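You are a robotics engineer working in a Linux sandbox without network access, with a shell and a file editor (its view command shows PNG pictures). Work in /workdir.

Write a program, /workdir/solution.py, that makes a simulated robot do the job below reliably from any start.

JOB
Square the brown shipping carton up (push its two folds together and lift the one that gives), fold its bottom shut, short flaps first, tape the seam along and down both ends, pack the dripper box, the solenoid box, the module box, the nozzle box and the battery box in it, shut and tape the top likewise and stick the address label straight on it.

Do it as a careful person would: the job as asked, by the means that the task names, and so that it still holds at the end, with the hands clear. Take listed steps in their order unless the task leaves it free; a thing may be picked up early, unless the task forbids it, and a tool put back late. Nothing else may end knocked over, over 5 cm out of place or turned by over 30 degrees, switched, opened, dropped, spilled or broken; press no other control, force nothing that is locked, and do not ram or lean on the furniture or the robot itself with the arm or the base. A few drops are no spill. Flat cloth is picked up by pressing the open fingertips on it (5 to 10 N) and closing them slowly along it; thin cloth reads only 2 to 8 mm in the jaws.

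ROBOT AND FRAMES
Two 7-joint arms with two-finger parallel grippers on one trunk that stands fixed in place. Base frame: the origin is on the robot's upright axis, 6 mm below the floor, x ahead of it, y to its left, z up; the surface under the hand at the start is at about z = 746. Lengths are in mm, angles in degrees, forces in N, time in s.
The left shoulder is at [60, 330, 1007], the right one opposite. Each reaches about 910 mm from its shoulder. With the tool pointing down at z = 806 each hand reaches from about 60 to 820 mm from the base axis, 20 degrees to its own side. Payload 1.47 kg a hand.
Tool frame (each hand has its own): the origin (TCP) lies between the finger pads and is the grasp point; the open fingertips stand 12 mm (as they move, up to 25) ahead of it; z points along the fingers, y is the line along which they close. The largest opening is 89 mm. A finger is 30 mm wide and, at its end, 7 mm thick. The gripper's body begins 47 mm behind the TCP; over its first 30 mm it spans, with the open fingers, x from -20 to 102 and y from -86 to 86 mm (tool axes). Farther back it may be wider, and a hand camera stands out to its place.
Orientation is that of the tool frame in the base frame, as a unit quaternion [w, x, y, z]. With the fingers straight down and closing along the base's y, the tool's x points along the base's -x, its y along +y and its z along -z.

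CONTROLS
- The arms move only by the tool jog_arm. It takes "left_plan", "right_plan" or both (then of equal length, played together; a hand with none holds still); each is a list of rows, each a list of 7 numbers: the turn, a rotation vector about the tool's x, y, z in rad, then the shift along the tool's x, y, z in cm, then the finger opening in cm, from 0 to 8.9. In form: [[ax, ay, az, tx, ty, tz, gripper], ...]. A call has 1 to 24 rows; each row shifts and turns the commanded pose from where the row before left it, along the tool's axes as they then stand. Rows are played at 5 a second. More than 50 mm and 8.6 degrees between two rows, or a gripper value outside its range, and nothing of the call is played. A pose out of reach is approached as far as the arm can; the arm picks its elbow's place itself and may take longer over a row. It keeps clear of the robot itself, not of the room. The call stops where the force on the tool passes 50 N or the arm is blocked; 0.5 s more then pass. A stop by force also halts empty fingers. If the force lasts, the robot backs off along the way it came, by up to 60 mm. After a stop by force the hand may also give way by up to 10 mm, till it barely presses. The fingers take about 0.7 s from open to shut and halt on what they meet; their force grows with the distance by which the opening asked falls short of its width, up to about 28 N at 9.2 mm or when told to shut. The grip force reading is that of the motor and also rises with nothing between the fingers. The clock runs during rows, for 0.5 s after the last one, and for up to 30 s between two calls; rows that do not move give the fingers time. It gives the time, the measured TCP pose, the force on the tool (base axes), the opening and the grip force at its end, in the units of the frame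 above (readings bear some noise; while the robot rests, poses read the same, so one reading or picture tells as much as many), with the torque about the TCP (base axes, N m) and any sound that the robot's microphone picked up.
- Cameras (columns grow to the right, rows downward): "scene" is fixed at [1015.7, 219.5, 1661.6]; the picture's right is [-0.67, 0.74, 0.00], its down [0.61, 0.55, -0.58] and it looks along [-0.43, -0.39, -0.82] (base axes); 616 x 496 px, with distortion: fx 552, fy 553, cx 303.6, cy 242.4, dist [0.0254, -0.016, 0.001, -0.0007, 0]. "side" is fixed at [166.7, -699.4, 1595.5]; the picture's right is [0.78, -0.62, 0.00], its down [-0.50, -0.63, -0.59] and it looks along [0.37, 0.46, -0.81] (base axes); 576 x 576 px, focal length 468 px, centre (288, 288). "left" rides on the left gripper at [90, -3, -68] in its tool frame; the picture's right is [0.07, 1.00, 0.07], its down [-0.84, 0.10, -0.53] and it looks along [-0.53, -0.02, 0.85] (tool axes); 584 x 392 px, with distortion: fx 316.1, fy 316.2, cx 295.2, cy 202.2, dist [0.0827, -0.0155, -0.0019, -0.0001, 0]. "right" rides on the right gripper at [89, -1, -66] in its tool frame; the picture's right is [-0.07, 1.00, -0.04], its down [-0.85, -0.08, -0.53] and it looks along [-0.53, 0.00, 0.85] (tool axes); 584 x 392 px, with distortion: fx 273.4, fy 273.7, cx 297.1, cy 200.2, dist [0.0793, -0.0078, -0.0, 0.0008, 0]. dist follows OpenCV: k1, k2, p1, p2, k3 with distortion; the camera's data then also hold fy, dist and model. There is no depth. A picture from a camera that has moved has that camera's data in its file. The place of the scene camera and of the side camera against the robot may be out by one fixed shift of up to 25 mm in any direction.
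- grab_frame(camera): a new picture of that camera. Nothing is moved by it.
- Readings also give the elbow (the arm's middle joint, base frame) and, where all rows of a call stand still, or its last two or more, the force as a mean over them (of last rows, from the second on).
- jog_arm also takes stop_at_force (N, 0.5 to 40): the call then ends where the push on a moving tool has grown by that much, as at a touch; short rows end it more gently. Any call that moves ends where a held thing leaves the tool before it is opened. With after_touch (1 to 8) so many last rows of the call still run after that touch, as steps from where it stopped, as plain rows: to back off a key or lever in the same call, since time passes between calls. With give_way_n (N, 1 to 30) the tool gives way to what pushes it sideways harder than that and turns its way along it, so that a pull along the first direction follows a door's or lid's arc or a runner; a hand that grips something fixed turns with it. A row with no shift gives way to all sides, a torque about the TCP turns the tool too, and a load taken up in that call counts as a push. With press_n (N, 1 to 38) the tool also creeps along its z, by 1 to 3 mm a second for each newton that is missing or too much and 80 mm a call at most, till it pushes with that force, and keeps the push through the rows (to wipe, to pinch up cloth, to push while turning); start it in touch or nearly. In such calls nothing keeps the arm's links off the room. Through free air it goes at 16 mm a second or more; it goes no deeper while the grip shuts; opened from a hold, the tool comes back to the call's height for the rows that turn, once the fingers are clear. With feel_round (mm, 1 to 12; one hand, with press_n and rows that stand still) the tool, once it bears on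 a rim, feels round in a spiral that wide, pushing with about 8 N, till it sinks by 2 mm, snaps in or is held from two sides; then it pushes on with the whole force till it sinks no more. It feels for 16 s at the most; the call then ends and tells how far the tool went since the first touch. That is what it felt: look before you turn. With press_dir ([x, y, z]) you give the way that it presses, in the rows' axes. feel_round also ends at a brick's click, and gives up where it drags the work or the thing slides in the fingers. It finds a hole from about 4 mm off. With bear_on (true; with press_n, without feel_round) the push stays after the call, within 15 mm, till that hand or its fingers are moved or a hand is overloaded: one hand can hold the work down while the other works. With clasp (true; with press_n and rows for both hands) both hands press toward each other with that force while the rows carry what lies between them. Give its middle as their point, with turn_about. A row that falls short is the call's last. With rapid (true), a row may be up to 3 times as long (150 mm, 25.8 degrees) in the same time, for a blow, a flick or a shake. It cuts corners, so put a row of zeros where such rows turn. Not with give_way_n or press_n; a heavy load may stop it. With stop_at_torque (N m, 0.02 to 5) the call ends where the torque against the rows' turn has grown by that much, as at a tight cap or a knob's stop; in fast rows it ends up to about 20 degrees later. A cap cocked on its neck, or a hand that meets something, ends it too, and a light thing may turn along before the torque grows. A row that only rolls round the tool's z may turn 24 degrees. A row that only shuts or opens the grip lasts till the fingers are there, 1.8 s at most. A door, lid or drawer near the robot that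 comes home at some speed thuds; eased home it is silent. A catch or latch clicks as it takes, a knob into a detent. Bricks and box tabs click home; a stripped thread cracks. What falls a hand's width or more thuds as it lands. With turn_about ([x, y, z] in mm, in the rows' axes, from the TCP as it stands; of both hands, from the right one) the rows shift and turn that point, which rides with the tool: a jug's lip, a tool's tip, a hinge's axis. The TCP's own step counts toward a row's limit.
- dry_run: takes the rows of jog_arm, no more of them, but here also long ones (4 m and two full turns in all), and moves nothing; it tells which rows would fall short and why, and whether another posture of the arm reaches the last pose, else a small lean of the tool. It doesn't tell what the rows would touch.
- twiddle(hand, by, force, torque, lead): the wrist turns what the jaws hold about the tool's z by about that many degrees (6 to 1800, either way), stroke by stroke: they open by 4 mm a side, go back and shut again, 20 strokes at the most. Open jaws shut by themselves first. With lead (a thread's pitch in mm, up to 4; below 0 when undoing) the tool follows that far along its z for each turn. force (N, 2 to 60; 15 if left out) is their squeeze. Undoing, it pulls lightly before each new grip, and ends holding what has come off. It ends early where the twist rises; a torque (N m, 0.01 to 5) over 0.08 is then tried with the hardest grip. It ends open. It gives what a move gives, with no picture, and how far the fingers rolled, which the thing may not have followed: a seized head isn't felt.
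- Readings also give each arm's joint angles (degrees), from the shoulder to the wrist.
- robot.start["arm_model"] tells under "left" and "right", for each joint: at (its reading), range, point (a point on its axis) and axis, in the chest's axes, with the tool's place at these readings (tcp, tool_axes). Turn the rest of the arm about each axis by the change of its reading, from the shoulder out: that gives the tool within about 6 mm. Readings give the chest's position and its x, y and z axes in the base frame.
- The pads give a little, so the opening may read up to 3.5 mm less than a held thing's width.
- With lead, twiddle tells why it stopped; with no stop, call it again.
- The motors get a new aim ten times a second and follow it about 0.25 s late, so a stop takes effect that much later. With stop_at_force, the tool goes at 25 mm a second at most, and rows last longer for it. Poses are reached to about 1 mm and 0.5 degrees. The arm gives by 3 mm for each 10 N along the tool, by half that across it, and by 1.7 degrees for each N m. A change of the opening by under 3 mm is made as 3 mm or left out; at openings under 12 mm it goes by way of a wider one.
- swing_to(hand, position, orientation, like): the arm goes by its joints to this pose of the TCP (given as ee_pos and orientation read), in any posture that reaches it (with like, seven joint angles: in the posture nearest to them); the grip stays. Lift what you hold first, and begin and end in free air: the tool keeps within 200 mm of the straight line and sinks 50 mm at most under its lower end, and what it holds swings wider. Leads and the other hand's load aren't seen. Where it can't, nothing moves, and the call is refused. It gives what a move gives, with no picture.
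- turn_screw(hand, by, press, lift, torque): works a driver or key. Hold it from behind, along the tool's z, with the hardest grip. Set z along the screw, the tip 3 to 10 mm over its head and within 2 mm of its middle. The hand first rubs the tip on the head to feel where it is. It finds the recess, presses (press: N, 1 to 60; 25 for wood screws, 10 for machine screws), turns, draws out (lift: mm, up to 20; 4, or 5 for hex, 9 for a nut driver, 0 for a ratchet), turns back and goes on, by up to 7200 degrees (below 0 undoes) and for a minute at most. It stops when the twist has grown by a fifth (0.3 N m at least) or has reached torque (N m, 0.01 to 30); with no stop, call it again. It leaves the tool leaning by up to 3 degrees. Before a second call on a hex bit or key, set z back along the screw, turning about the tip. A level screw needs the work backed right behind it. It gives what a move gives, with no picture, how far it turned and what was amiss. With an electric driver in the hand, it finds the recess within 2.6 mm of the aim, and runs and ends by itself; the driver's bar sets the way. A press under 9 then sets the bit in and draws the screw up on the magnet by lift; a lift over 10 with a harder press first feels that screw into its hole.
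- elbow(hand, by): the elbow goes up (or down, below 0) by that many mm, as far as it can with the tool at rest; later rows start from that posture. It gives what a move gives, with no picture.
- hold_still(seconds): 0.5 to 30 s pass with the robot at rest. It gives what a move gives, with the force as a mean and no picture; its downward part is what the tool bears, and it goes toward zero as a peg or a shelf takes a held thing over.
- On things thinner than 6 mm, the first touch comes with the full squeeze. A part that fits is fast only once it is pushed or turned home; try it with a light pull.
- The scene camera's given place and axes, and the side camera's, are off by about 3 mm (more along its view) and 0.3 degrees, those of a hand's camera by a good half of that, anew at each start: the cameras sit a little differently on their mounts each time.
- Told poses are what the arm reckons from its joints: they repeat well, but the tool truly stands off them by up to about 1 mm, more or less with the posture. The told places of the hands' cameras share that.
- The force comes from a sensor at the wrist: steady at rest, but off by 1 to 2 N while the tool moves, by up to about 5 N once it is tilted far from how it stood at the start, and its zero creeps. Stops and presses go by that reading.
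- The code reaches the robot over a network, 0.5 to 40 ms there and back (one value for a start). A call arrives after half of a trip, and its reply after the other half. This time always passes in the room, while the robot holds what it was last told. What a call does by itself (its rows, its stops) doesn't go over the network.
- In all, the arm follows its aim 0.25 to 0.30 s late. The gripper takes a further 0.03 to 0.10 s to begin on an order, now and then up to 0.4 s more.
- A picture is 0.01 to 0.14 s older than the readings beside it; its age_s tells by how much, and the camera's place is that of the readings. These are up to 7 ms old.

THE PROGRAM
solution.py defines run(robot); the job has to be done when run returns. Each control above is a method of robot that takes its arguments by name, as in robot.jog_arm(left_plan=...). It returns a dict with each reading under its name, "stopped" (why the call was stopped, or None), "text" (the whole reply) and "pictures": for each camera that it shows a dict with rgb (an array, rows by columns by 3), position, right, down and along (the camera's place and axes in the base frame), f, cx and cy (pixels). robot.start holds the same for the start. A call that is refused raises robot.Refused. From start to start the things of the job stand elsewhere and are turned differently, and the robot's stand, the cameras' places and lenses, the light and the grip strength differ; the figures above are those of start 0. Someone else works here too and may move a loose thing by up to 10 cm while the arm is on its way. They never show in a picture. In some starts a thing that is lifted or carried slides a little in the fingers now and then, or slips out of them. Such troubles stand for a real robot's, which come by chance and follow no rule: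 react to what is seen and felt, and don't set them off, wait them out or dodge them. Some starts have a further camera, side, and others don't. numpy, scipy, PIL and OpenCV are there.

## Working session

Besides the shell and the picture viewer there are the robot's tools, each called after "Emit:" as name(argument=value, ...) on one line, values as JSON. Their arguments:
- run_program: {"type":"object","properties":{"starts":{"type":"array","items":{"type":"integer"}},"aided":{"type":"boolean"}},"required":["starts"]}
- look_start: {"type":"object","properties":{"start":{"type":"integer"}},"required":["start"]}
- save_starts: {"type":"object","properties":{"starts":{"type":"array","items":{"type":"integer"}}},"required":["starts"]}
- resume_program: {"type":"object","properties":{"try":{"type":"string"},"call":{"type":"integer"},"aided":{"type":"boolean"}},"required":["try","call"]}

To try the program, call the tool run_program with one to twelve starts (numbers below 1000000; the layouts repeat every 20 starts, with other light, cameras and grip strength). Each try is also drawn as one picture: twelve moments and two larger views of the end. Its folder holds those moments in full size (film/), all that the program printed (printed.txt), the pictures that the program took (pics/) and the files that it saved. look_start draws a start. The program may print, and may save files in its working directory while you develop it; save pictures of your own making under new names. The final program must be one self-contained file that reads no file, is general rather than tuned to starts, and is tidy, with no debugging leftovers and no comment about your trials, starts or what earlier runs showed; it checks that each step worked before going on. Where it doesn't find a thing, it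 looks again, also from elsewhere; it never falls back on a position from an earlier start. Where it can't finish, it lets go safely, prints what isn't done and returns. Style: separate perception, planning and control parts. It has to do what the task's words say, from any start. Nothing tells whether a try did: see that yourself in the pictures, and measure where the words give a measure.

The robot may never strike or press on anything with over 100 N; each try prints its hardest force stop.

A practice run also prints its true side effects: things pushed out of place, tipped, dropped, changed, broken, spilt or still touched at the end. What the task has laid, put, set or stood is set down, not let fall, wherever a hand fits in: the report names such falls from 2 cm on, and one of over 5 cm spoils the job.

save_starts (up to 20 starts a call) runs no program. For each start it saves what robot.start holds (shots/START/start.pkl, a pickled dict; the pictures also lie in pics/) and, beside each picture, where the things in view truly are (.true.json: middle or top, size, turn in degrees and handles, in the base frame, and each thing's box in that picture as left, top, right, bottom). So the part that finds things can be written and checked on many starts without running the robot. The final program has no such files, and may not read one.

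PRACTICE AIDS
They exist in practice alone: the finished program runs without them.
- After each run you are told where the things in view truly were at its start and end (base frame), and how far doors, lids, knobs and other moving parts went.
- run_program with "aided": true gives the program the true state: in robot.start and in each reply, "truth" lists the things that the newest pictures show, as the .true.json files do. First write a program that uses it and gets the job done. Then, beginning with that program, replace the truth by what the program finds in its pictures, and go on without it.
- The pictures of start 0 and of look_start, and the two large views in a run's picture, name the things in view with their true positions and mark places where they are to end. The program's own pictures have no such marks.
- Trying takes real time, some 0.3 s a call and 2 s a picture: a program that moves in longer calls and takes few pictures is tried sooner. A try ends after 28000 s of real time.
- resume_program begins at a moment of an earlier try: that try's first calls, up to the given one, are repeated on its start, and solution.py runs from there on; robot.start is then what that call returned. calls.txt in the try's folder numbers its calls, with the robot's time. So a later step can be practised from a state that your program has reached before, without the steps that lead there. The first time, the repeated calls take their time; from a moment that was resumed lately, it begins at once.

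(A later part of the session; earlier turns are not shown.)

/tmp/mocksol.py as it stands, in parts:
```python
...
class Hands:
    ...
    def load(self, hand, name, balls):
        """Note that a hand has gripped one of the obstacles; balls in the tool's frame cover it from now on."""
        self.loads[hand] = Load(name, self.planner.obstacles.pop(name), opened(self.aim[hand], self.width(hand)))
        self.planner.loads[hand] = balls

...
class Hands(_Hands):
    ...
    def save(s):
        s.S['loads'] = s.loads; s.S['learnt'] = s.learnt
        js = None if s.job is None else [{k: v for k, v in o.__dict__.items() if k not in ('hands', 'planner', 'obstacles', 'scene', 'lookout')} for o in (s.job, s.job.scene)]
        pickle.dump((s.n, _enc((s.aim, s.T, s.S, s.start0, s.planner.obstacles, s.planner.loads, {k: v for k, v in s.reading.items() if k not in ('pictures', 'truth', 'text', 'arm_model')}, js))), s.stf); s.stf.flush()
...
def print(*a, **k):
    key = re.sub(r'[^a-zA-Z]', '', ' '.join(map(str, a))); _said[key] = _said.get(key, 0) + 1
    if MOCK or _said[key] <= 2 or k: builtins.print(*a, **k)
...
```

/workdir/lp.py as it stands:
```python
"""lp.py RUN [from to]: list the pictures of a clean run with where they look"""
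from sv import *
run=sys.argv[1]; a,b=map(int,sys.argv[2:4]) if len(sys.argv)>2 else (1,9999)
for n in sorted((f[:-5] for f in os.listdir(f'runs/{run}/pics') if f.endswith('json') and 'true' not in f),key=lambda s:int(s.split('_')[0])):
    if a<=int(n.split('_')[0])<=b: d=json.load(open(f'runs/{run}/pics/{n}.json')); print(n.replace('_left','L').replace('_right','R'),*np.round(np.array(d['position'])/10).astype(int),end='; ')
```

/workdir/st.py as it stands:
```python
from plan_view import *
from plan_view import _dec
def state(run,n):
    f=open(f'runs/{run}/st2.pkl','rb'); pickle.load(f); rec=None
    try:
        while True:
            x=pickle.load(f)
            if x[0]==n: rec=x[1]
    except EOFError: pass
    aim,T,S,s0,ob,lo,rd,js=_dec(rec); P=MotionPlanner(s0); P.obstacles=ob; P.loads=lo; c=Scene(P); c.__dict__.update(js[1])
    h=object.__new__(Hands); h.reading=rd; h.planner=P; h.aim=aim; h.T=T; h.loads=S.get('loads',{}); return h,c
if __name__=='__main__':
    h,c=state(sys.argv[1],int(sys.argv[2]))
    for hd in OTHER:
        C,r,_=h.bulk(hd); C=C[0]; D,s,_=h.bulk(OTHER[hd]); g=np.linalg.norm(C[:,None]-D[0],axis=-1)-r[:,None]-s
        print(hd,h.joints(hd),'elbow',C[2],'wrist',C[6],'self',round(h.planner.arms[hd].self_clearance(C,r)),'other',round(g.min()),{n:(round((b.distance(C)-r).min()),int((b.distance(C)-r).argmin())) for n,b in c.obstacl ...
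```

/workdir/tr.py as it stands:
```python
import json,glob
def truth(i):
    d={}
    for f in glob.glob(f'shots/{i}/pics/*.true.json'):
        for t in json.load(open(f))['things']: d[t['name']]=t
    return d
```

```bash
cd /workdir && cmp solution.py final_v4.py && cat parts/*.py | cmp - solution.py && wc -l solution.py && ls && ls -d */ | head -30
```

```text
2563 solution.py
__pycache__
b
cover.py
dg.py
ed.py
final_v1.py
final_v2.py
final_v3.py
final_v4.py
hist.py
inhand.py
lib.py
lp.py
m
mk
mkscenes.py
mkscenes2.py
mkscenes3.py
mock.py
mont.py
ortho.py
ov.py
p
parts
parts_dev
pics
plan_view.py
raw.py
recs.py
runs
scenes
shots
solution.py
src
st.py
start0
sv.py
svset.py
t_all.py
t_arm.py
t_att.py
t_bench.py
t_carton.py
t_close.py
t_droop.py
t_edge.py
t_edge2.py
t_gap.py
t_gun.py
t_held.py
t_hoist.py
t_leaf.py
t_over.py
t_pack.py
t_pairs.py
t_survey.py
t_tape.py
t_tone.py
t_wall.py
tablen.py
tabs.py
tapes.py
tforce.py
tr
tr.py
ttip.py
twall.py
unused.py
v
__pycache__/
parts/
parts_dev/
pics/
runs/
scenes/
shots/
src/
start0/
v/
```

```bash
cd /workdir; ls runs | tail -20; ls runs/086_start337 runs/086_start337/film; python3 lp.py 086_start337 0 400 | tail -40; df -h /workdir | tail -1
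```

```text
084_start326
084_start327
084_start328
084_start370
085_start324
085_start329
085_start331
085_start332
085_start333
085_start334
085_start335
085_start370
086_start336
086_start337
086_start338
086_start339
086_start341
086_start344
086_start345
086_start390
runs/086_start337:
calls.txt
film
film.png
pics
printed.txt
solution.py

runs/086_start337/film:
00_0s.png
01_55s.png
02_83s.png
03_135s.png
04_187s.png
05_261s.png
06_325s.png
07_448s.png
08_621s.png
09_814s.png
10_907s.png
11_1039s.png
000L 40 9 116; 000_scene 93 20 159; 000_side 18 -91 138; 000R 44 -30 110; 001L 40 9 116; 002R 44 -30 110; 004R 42 -53 120; 007R 41 -22 121; 010L 38 6 121; 013L 42 21 121; 023L 38 25 121; 026R 38 -31 118; 053L 42 -15 121; 075R 45 -22 131; 129R 45 -21 122; 131R 41 -63 111; 134R 37 -65 88; 142R 43 -41 116; 209R 41 -62 111; 211L 48 -14 122; 213L 47 7 113; 216R 55 -45 113; 221R 41 -62 111; 250R 45 -21 122; 252R 41 -62 111; 255R 37 -65 88; 262R 44 -41 116; 330R 41 -62 111; 332L 48 -14 122; 334L 48 6 113; 336R 56 -45 113; 373L 42 -12 120; 376L 54 19 108; 381L 54 8 112; 390L 50 29 85; /dev/vda        252G  6.5G   75G   8% /
```

View /workdir/runs/086_start337/film.png

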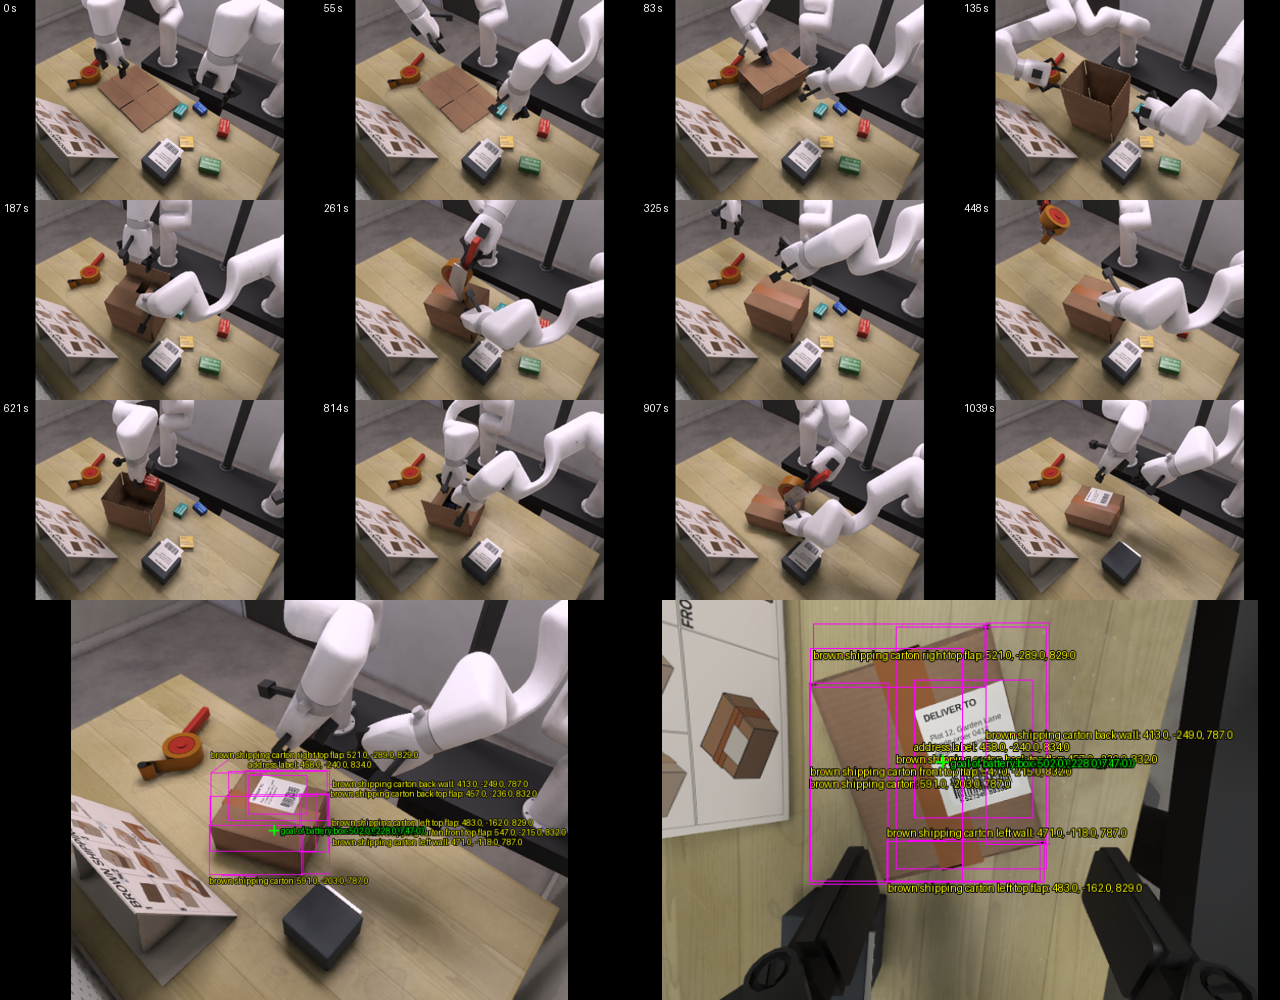

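```bash
cd /workdir && cat runs/086_start337/printed.txt; ls runs/086_start337/pics | tail -40
```

```text
trying again: the tape does not lie along the seam and down both ends
trying again: the battery does not come to stand where it should
the carton is packed, taped and labelled
462_left.json
462_left.png
464_left.json
464_left.png
471_right.json
471_right.png
483_right.json
483_right.png
486_left.json
486_left.png
488_left.json
488_left.png
495_left.json
495_left.png
510_left.json
510_left.png
520_left.json
520_left.png
560_right.json
560_right.png
562_right.json
562_right.png
567_right.json
567_right.png
574_right.json
574_right.png
642_right.json
642_right.png
644_left.json
644_left.png
647_left.json
647_left.png
650_right.json
650_right.png
652_left.json
652_left.png
663_left.json
663_left.png
709_right.json
709_right.png
```

```bash
cd /workdir && cat tabs.py; cat raw.py; cat lp.py; for r in 336 337 338 339 341 344 345 390; do echo $r; python3 lp.py 086_start$r 150 900; echo; done
```

```text
from st import *
import sys
o=[]
for d in sorted(x.split('/')[-1] for g in sys.argv[1:] for x in glob.glob('runs/'+g)):
    for v in pics(d,'tape_holds'):
        if 'carton' in v.tag: continue
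        n=int(v.file.split('/p')[-1][:4]); h,c=state(d,n); C=c.carton; nn=C.R[:,1]; s=-1 if 'left' in v.file else 1
        im=ortho(v,C.at(s*END,0,LID),nn,-Z,(-50,50),(-12,104),.5,0).astype(float); im=(255*(im/im.max())**.8).astype(np.uint8); im[-3:]=0; im[:,-3:]=0
        for k in range(0,100,10): cv2.line(im,(0,24+2*k),(8+8*(k%50==0),24+2*k),(255,255,255))
        cv2.putText(im,f'{d[:3]} {d[9:]} #{n} {"LR"[s>0]}',(20,12),0,.45,(255,255,255)); o.append(im)
show(o,8)
from lib import *
import json
def raw(run,name):
    d=json.load(open(f'runs/{run}/pics/{name}.json')); d['rgb']=np.array(Image.open(f'runs/{run}/pics/{name}.png').convert('RGB')); return View(d)
if __name__=='__main__':
    import sys; show([raw(sys.argv[1],n).rgb for n in sys.argv[2:]],3)
"""lp.py RUN [from to]: list the pictures of a clean run with where they look"""
from sv import *
run=sys.argv[1]; a,b=map(int,sys.argv[2:4]) if len(sys.argv)>2 else (1,9999)
for n in sorted((f[:-5] for f in os.listdir(f'runs/{run}/pics') if f.endswith('json') and 'true' not in f),key=lambda s:int(s.split('_')[0])):
    if a<=int(n.split('_')[0])<=b: d=json.load(open(f'runs/{run}/pics/{n}.json')); print(n.replace('_left','L').replace('_right','R'),*np.round(np.array(d['position'])/10).astype(int),end='; ')
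336
209R 66 -31 110; 211L 40 -11 121; 213L 40 9 112; 215R 47 -43 112; 250L 39 -10 121; 254L 72 23 107; 257L 72 12 112; 265L 64 29 84; 281L 40 -10 121; 284L 33 32 107; 287L 33 22 112; 295L 22 33 84; 311L 40 -10 121; 315L 30 43 107; 317L 30 32 111; 322L 39 46 83; 341L 40 -10 121; 343L 33 23 107; 346L 33 12 111; 351L 36 32 83; 367L 40 -10 121; 370L 54 24 106; 372L 55 13 111; 376L 64 27 83; 390L 40 -10 121; 433R 38 -17 112; 436R 66 -30 110; 440R 66 -35 87; 449R 36 -37 106; 508R 66 -31 110; 510L 40 -10 112; 513L 39 10 103; 516R 47 -41 103; 518L 56 38 108; 526L 44 32 96; 570R 40 -16 111; 
337
209R 41 -62 111; 211L 48 -14 122; 213L 47 7 113; 216R 55 -45 113; 221R 41 -62 111; 250R 45 -21 122; 252R 41 -62 111; 255R 37 -65 88; 262R 44 -41 116; 330R 41 -62 111; 332L 48 -14 122; 334L 48 6 113; 336R 56 -45 113; 373L 42 -12 120; 376L 54 19 108; 381L 54 8 112; 390L 50 29 85; 405L 46 -17 122; 408L 35 17 108; 410L 35 5 113; 422R 45 20 85; 436R 44 -24 122; 438R 37 -6 108; 441R 36 -17 112; 445R 47 -5 84; 460R 44 -24 122; 462L 30 2 108; 464L 30 -9 112; 471R 32 12 84; 483R 43 -24 122; 486L 50 6 107; 488L 50 -5 112; 495L 44 14 84; 510L 46 -17 122; 520L 46 -17 122; 560R 44 -24 113; 562R 41 -61 111; 567R 37 -64 88; 574R 44 -45 107; 642R 41 -62 111; 644L 46 -17 113; 647L 43 3 104; 650R 57 -48 104; 652L 62 3 110; 663L 45 14 96; 709R 46 -24 112; 
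338
153R 41 -21 130; 199R 43 -22 121; 202R 40 -75 110; 206R 38 -79 88; 212R 42 -42 115; 281R 40 -75 110; 283L 44 -15 121; 285L 41 5 112; 287R 56 -45 112; 326L 38 -16 119; 329L 43 1 107; 331L 28 4 109; 339L 44 11 84; 353L 42 -22 121; 356L 52 0 107; 360L 52 -11 111; 366R 52 11 84; 380R 39 -28 121; 382L 54 17 107; 385L 54 6 111; 399R 51 7 83; 414R 39 -28 121; 416L 62 6 106; 419L 62 -5 111; 424R 54 13 83; 441R 40 -28 121; 444L 66 15 106; 447L 66 4 110; 451L 66 25 82; 462L 53 -12 106; 464L 53 -23 110; 470L 47 -1 83; 483L 42 -22 121; 524R 39 -28 112; 526R 40 -75 110; 529R 38 -79 87; 537R 37 -49 106; 599R 40 -75 110; 601L 42 -22 112; 603L 41 -2 103; 605R 50 -53 103; 608L 70 -7 108; 616L 58 8 97; 667R 41 -29 111; 
339
154R 40 -38 115; 220R 64 -36 111; 222L 44 -11 122; 224L 44 9 112; 226R 53 -42 113; 259L 41 -11 122; 261L 42 34 108; 263L 42 22 112; 272L 43 44 85; 287L 41 -11 122; 290L 54 34 108; 292L 54 23 112; 301L 47 41 85; 317L 41 -12 122; 320L 29 35 108; 322L 29 24 112; 332L 35 44 84; 352L 41 -12 122; 355L 41 24 107; 358L 41 13 112; 364L 42 35 84; 378L 41 -12 122; 380L 33 19 107; 383L 33 8 111; 387L 34 29 83; 399L 47 6 107; 401L 47 -5 111; 405L 45 19 83; 419L 41 -12 122; 463R 39 -19 113; 466R 64 -36 111; 470R 60 -39 88; 480R 36 -38 106; 542R 64 -36 111; 544L 41 -11 113; 546L 43 10 103; 548R 48 -43 104; 550L 66 28 109; 566L 51 41 96; 605R 42 -17 112; 
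341
214R 46 -59 111; 216L 39 -17 121; 218L 38 3 112; 221R 48 -48 112; 257L 42 -20 122; 260L 30 -1 108; 264L 25 -5 113; 272L 28 10 84; 286L 42 -21 122; 289L 37 -1 108; 291L 37 -12 112; 303R 39 10 85; 318R 40 -27 122; 322L 40 20 107; 325L 40 8 112; 338R 30 25 84; 352R 38 -27 122; 354L 31 22 107; 357L 31 11 111; 367R 21 22 83; 384R 38 -27 122; 387L 58 -7 107; 390L 58 -18 111; 398L 51 0 83; 417L 42 -20 122; 456R 40 -26 113; 458R 46 -59 111; 461R 43 -58 87; 470R 37 -48 106; 534R 46 -59 111; 536L 42 -21 113; 538L 42 0 103; 540R 50 -52 104; 542L 58 9 109; 553L 40 19 95; 587R 42 -27 111; 
344
156R 41 -38 117; 225R 43 -55 112; 227L 44 -12 123; 229L 44 9 114; 231R 52 -42 114; 270L 42 -12 123; 274L 61 22 110; 277L 61 11 114; 285L 53 31 86; 300L 42 -12 123; 302L 65 0 110; 305L 65 -10 114; 313L 53 0 86; 329L 41 -11 123; 332L 51 9 109; 334L 51 -2 114; 339L 56 11 88; 351L 42 -12 123; 355L 40 13 109; 357L 40 1 113; 372R 39 16 88; 386R 39 -20 123; 388L 47 26 109; 390L 47 15 113; 399L 37 32 85; 415L 42 -12 124; 455R 39 -19 114; 457R 43 -55 112; 464R 39 -55 89; 473R 36 -38 108; 540R 44 -56 112; 542L 41 -12 114; 544L 42 9 105; 546R 47 -43 105; 548L 73 9 111; 556L 55 20 98; 598R 41 -17 113; 
345
199R 38 -48 108; 202L 44 -11 121; 205L 45 10 111; 207R 40 -42 109; 246L 41 -12 121; 252L 34 27 107; 255L 34 16 111; 262L 44 32 84; 276L 41 -13 121; 278L 46 10 107; 280L 45 0 112; 293L 37 15 84; 309L 41 -13 121; 311L 56 21 106; 313L 56 10 111; 317L 60 22 86; 331L 41 -13 121; 333L 32 9 107; 337L 32 -2 112; 343L 25 15 83; 360L 41 -14 121; 362L 34 -2 106; 364L 34 -13 110; 373L 24 -3 83; 392L 41 -14 121; 439R 39 -20 111; 441R 45 -52 110; 444R 43 -53 86; 451R 35 -38 106; 514R 46 -52 110; 517L 42 -13 112; 520L 45 8 102; 522R 46 -45 102; 526L 65 12 108; 533L 50 19 100; 575R 41 -18 110; 
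390
150R 46 -38 117; 217R 79 -45 111; 220L 48 -11 122; 222L 50 9 112; 225R 56 -42 113; 261L 48 -7 122; 263L 53 21 108; 266L 53 10 112; 271L 62 25 85; 285L 48 -7 122; 287L 44 14 108; 289L 44 3 113; 298L 40 23 85; 313L 48 -7 122; 315L 45 37 108; 317L 45 26 112; 321L 46 46 84; 327L 45 36 108; 329L 45 25 112; 331L 52 29 108; 335L 53 39 84; 350L 48 -8 122; 352L 45 23 107; 355L 45 12 112; 361L 40 32 84; 377L 48 -8 122; 380L 60 31 107; 382L 60 20 111; 387L 57 40 84; 402L 48 -7 122; 450R 46 -14 113; 452R 79 -44 111; 457R 75 -45 88; 467R 44 -33 108; 530R 79 -45 111; 532L 48 -7 113; 534L 51 14 104; 537R 54 -38 104; 539L 69 21 110; 550L 53 31 98; 590R 49 -12 112; 
```

```bash
cd /workdir && cat > ends.py <<'E'
"""ends.py GLOB...: crops of the tape-check and label pictures of clean runs"""
from lib import *
import sys,json,glob,os
rows=[]
for d in sorted(x for g in sys.argv[1:] for x in glob.glob('runs/'+g)):
    names=sorted((f[:-5] for f in os.listdir(d+'/pics') if f.endswith('json') and 'true' not in f and not f.startswith('000')),key=lambda s:int(s.split('_')[0]))
    meta={n:json.load(open(f'{d}/pics/{n}.json')) for n in names}
    trip=[]
    for a,b,c in zip(names,names[1:],names[2:]):
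        if 'left' in a and 'left' in b and 'right' in c and meta[b]['along'][1]<-.3 and meta[c]['along'][1]>.3: trip.append((a,b,c))
    if len(trip)<2: print(d,'few',trip); continue
    sel=[trip[-2] if int(trip[-1][0].split('_')[0])-int(trip[-2][0].split('_')[0])>200 else trip[-3],trip[-1]]
    o=[]
    for n in [x for t in sel for x in t]+[names[-1]]:
        im=np.array(Image.open(f'{d}/pics/{n}.png').convert('RGB'))[10:290,150:450]
        im=cv2.resize(im,(225,210),interpolation=cv2.INTER_AREA).astype(float); im=(255*(im/max(im.max(),1))**.8).astype(np.uint8)
        cv2.putText(im,d[14:]+' '+n,(2,12),0,.4,(255,255,255)); o.append(im)
    rows.append(np.hstack(o))
Image.fromarray(np.vstack(rows)).save('v/a.png')
E
python3 ends.py '086_start33*'
```

```text
(no output)
```

View /workdir/v/a.png

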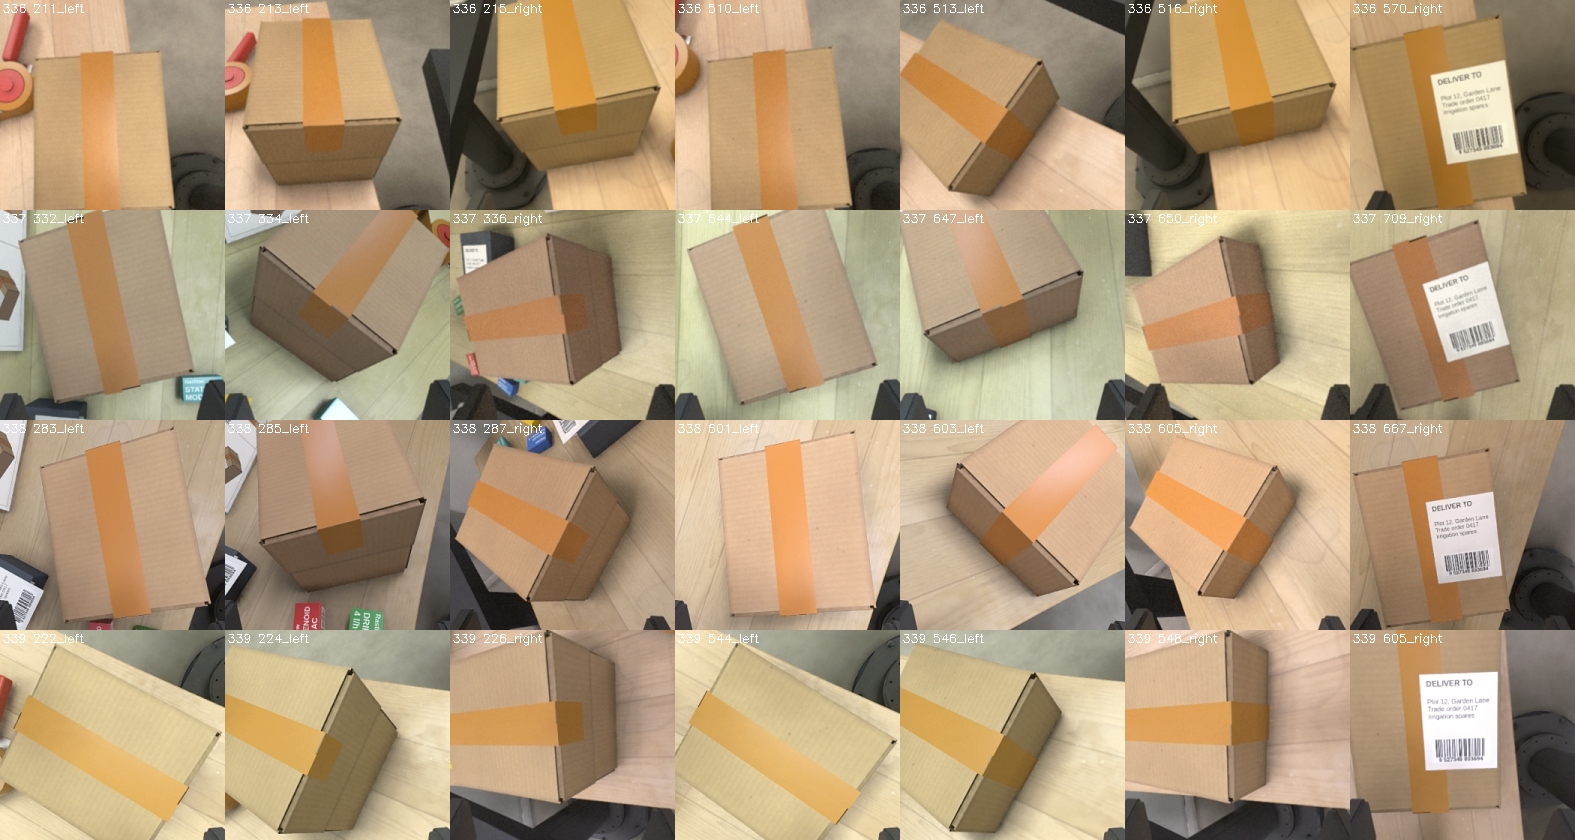

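```bash
cd /workdir && python3 ends.py '086_start34*' 086_start390
```

```text
(no output)
```

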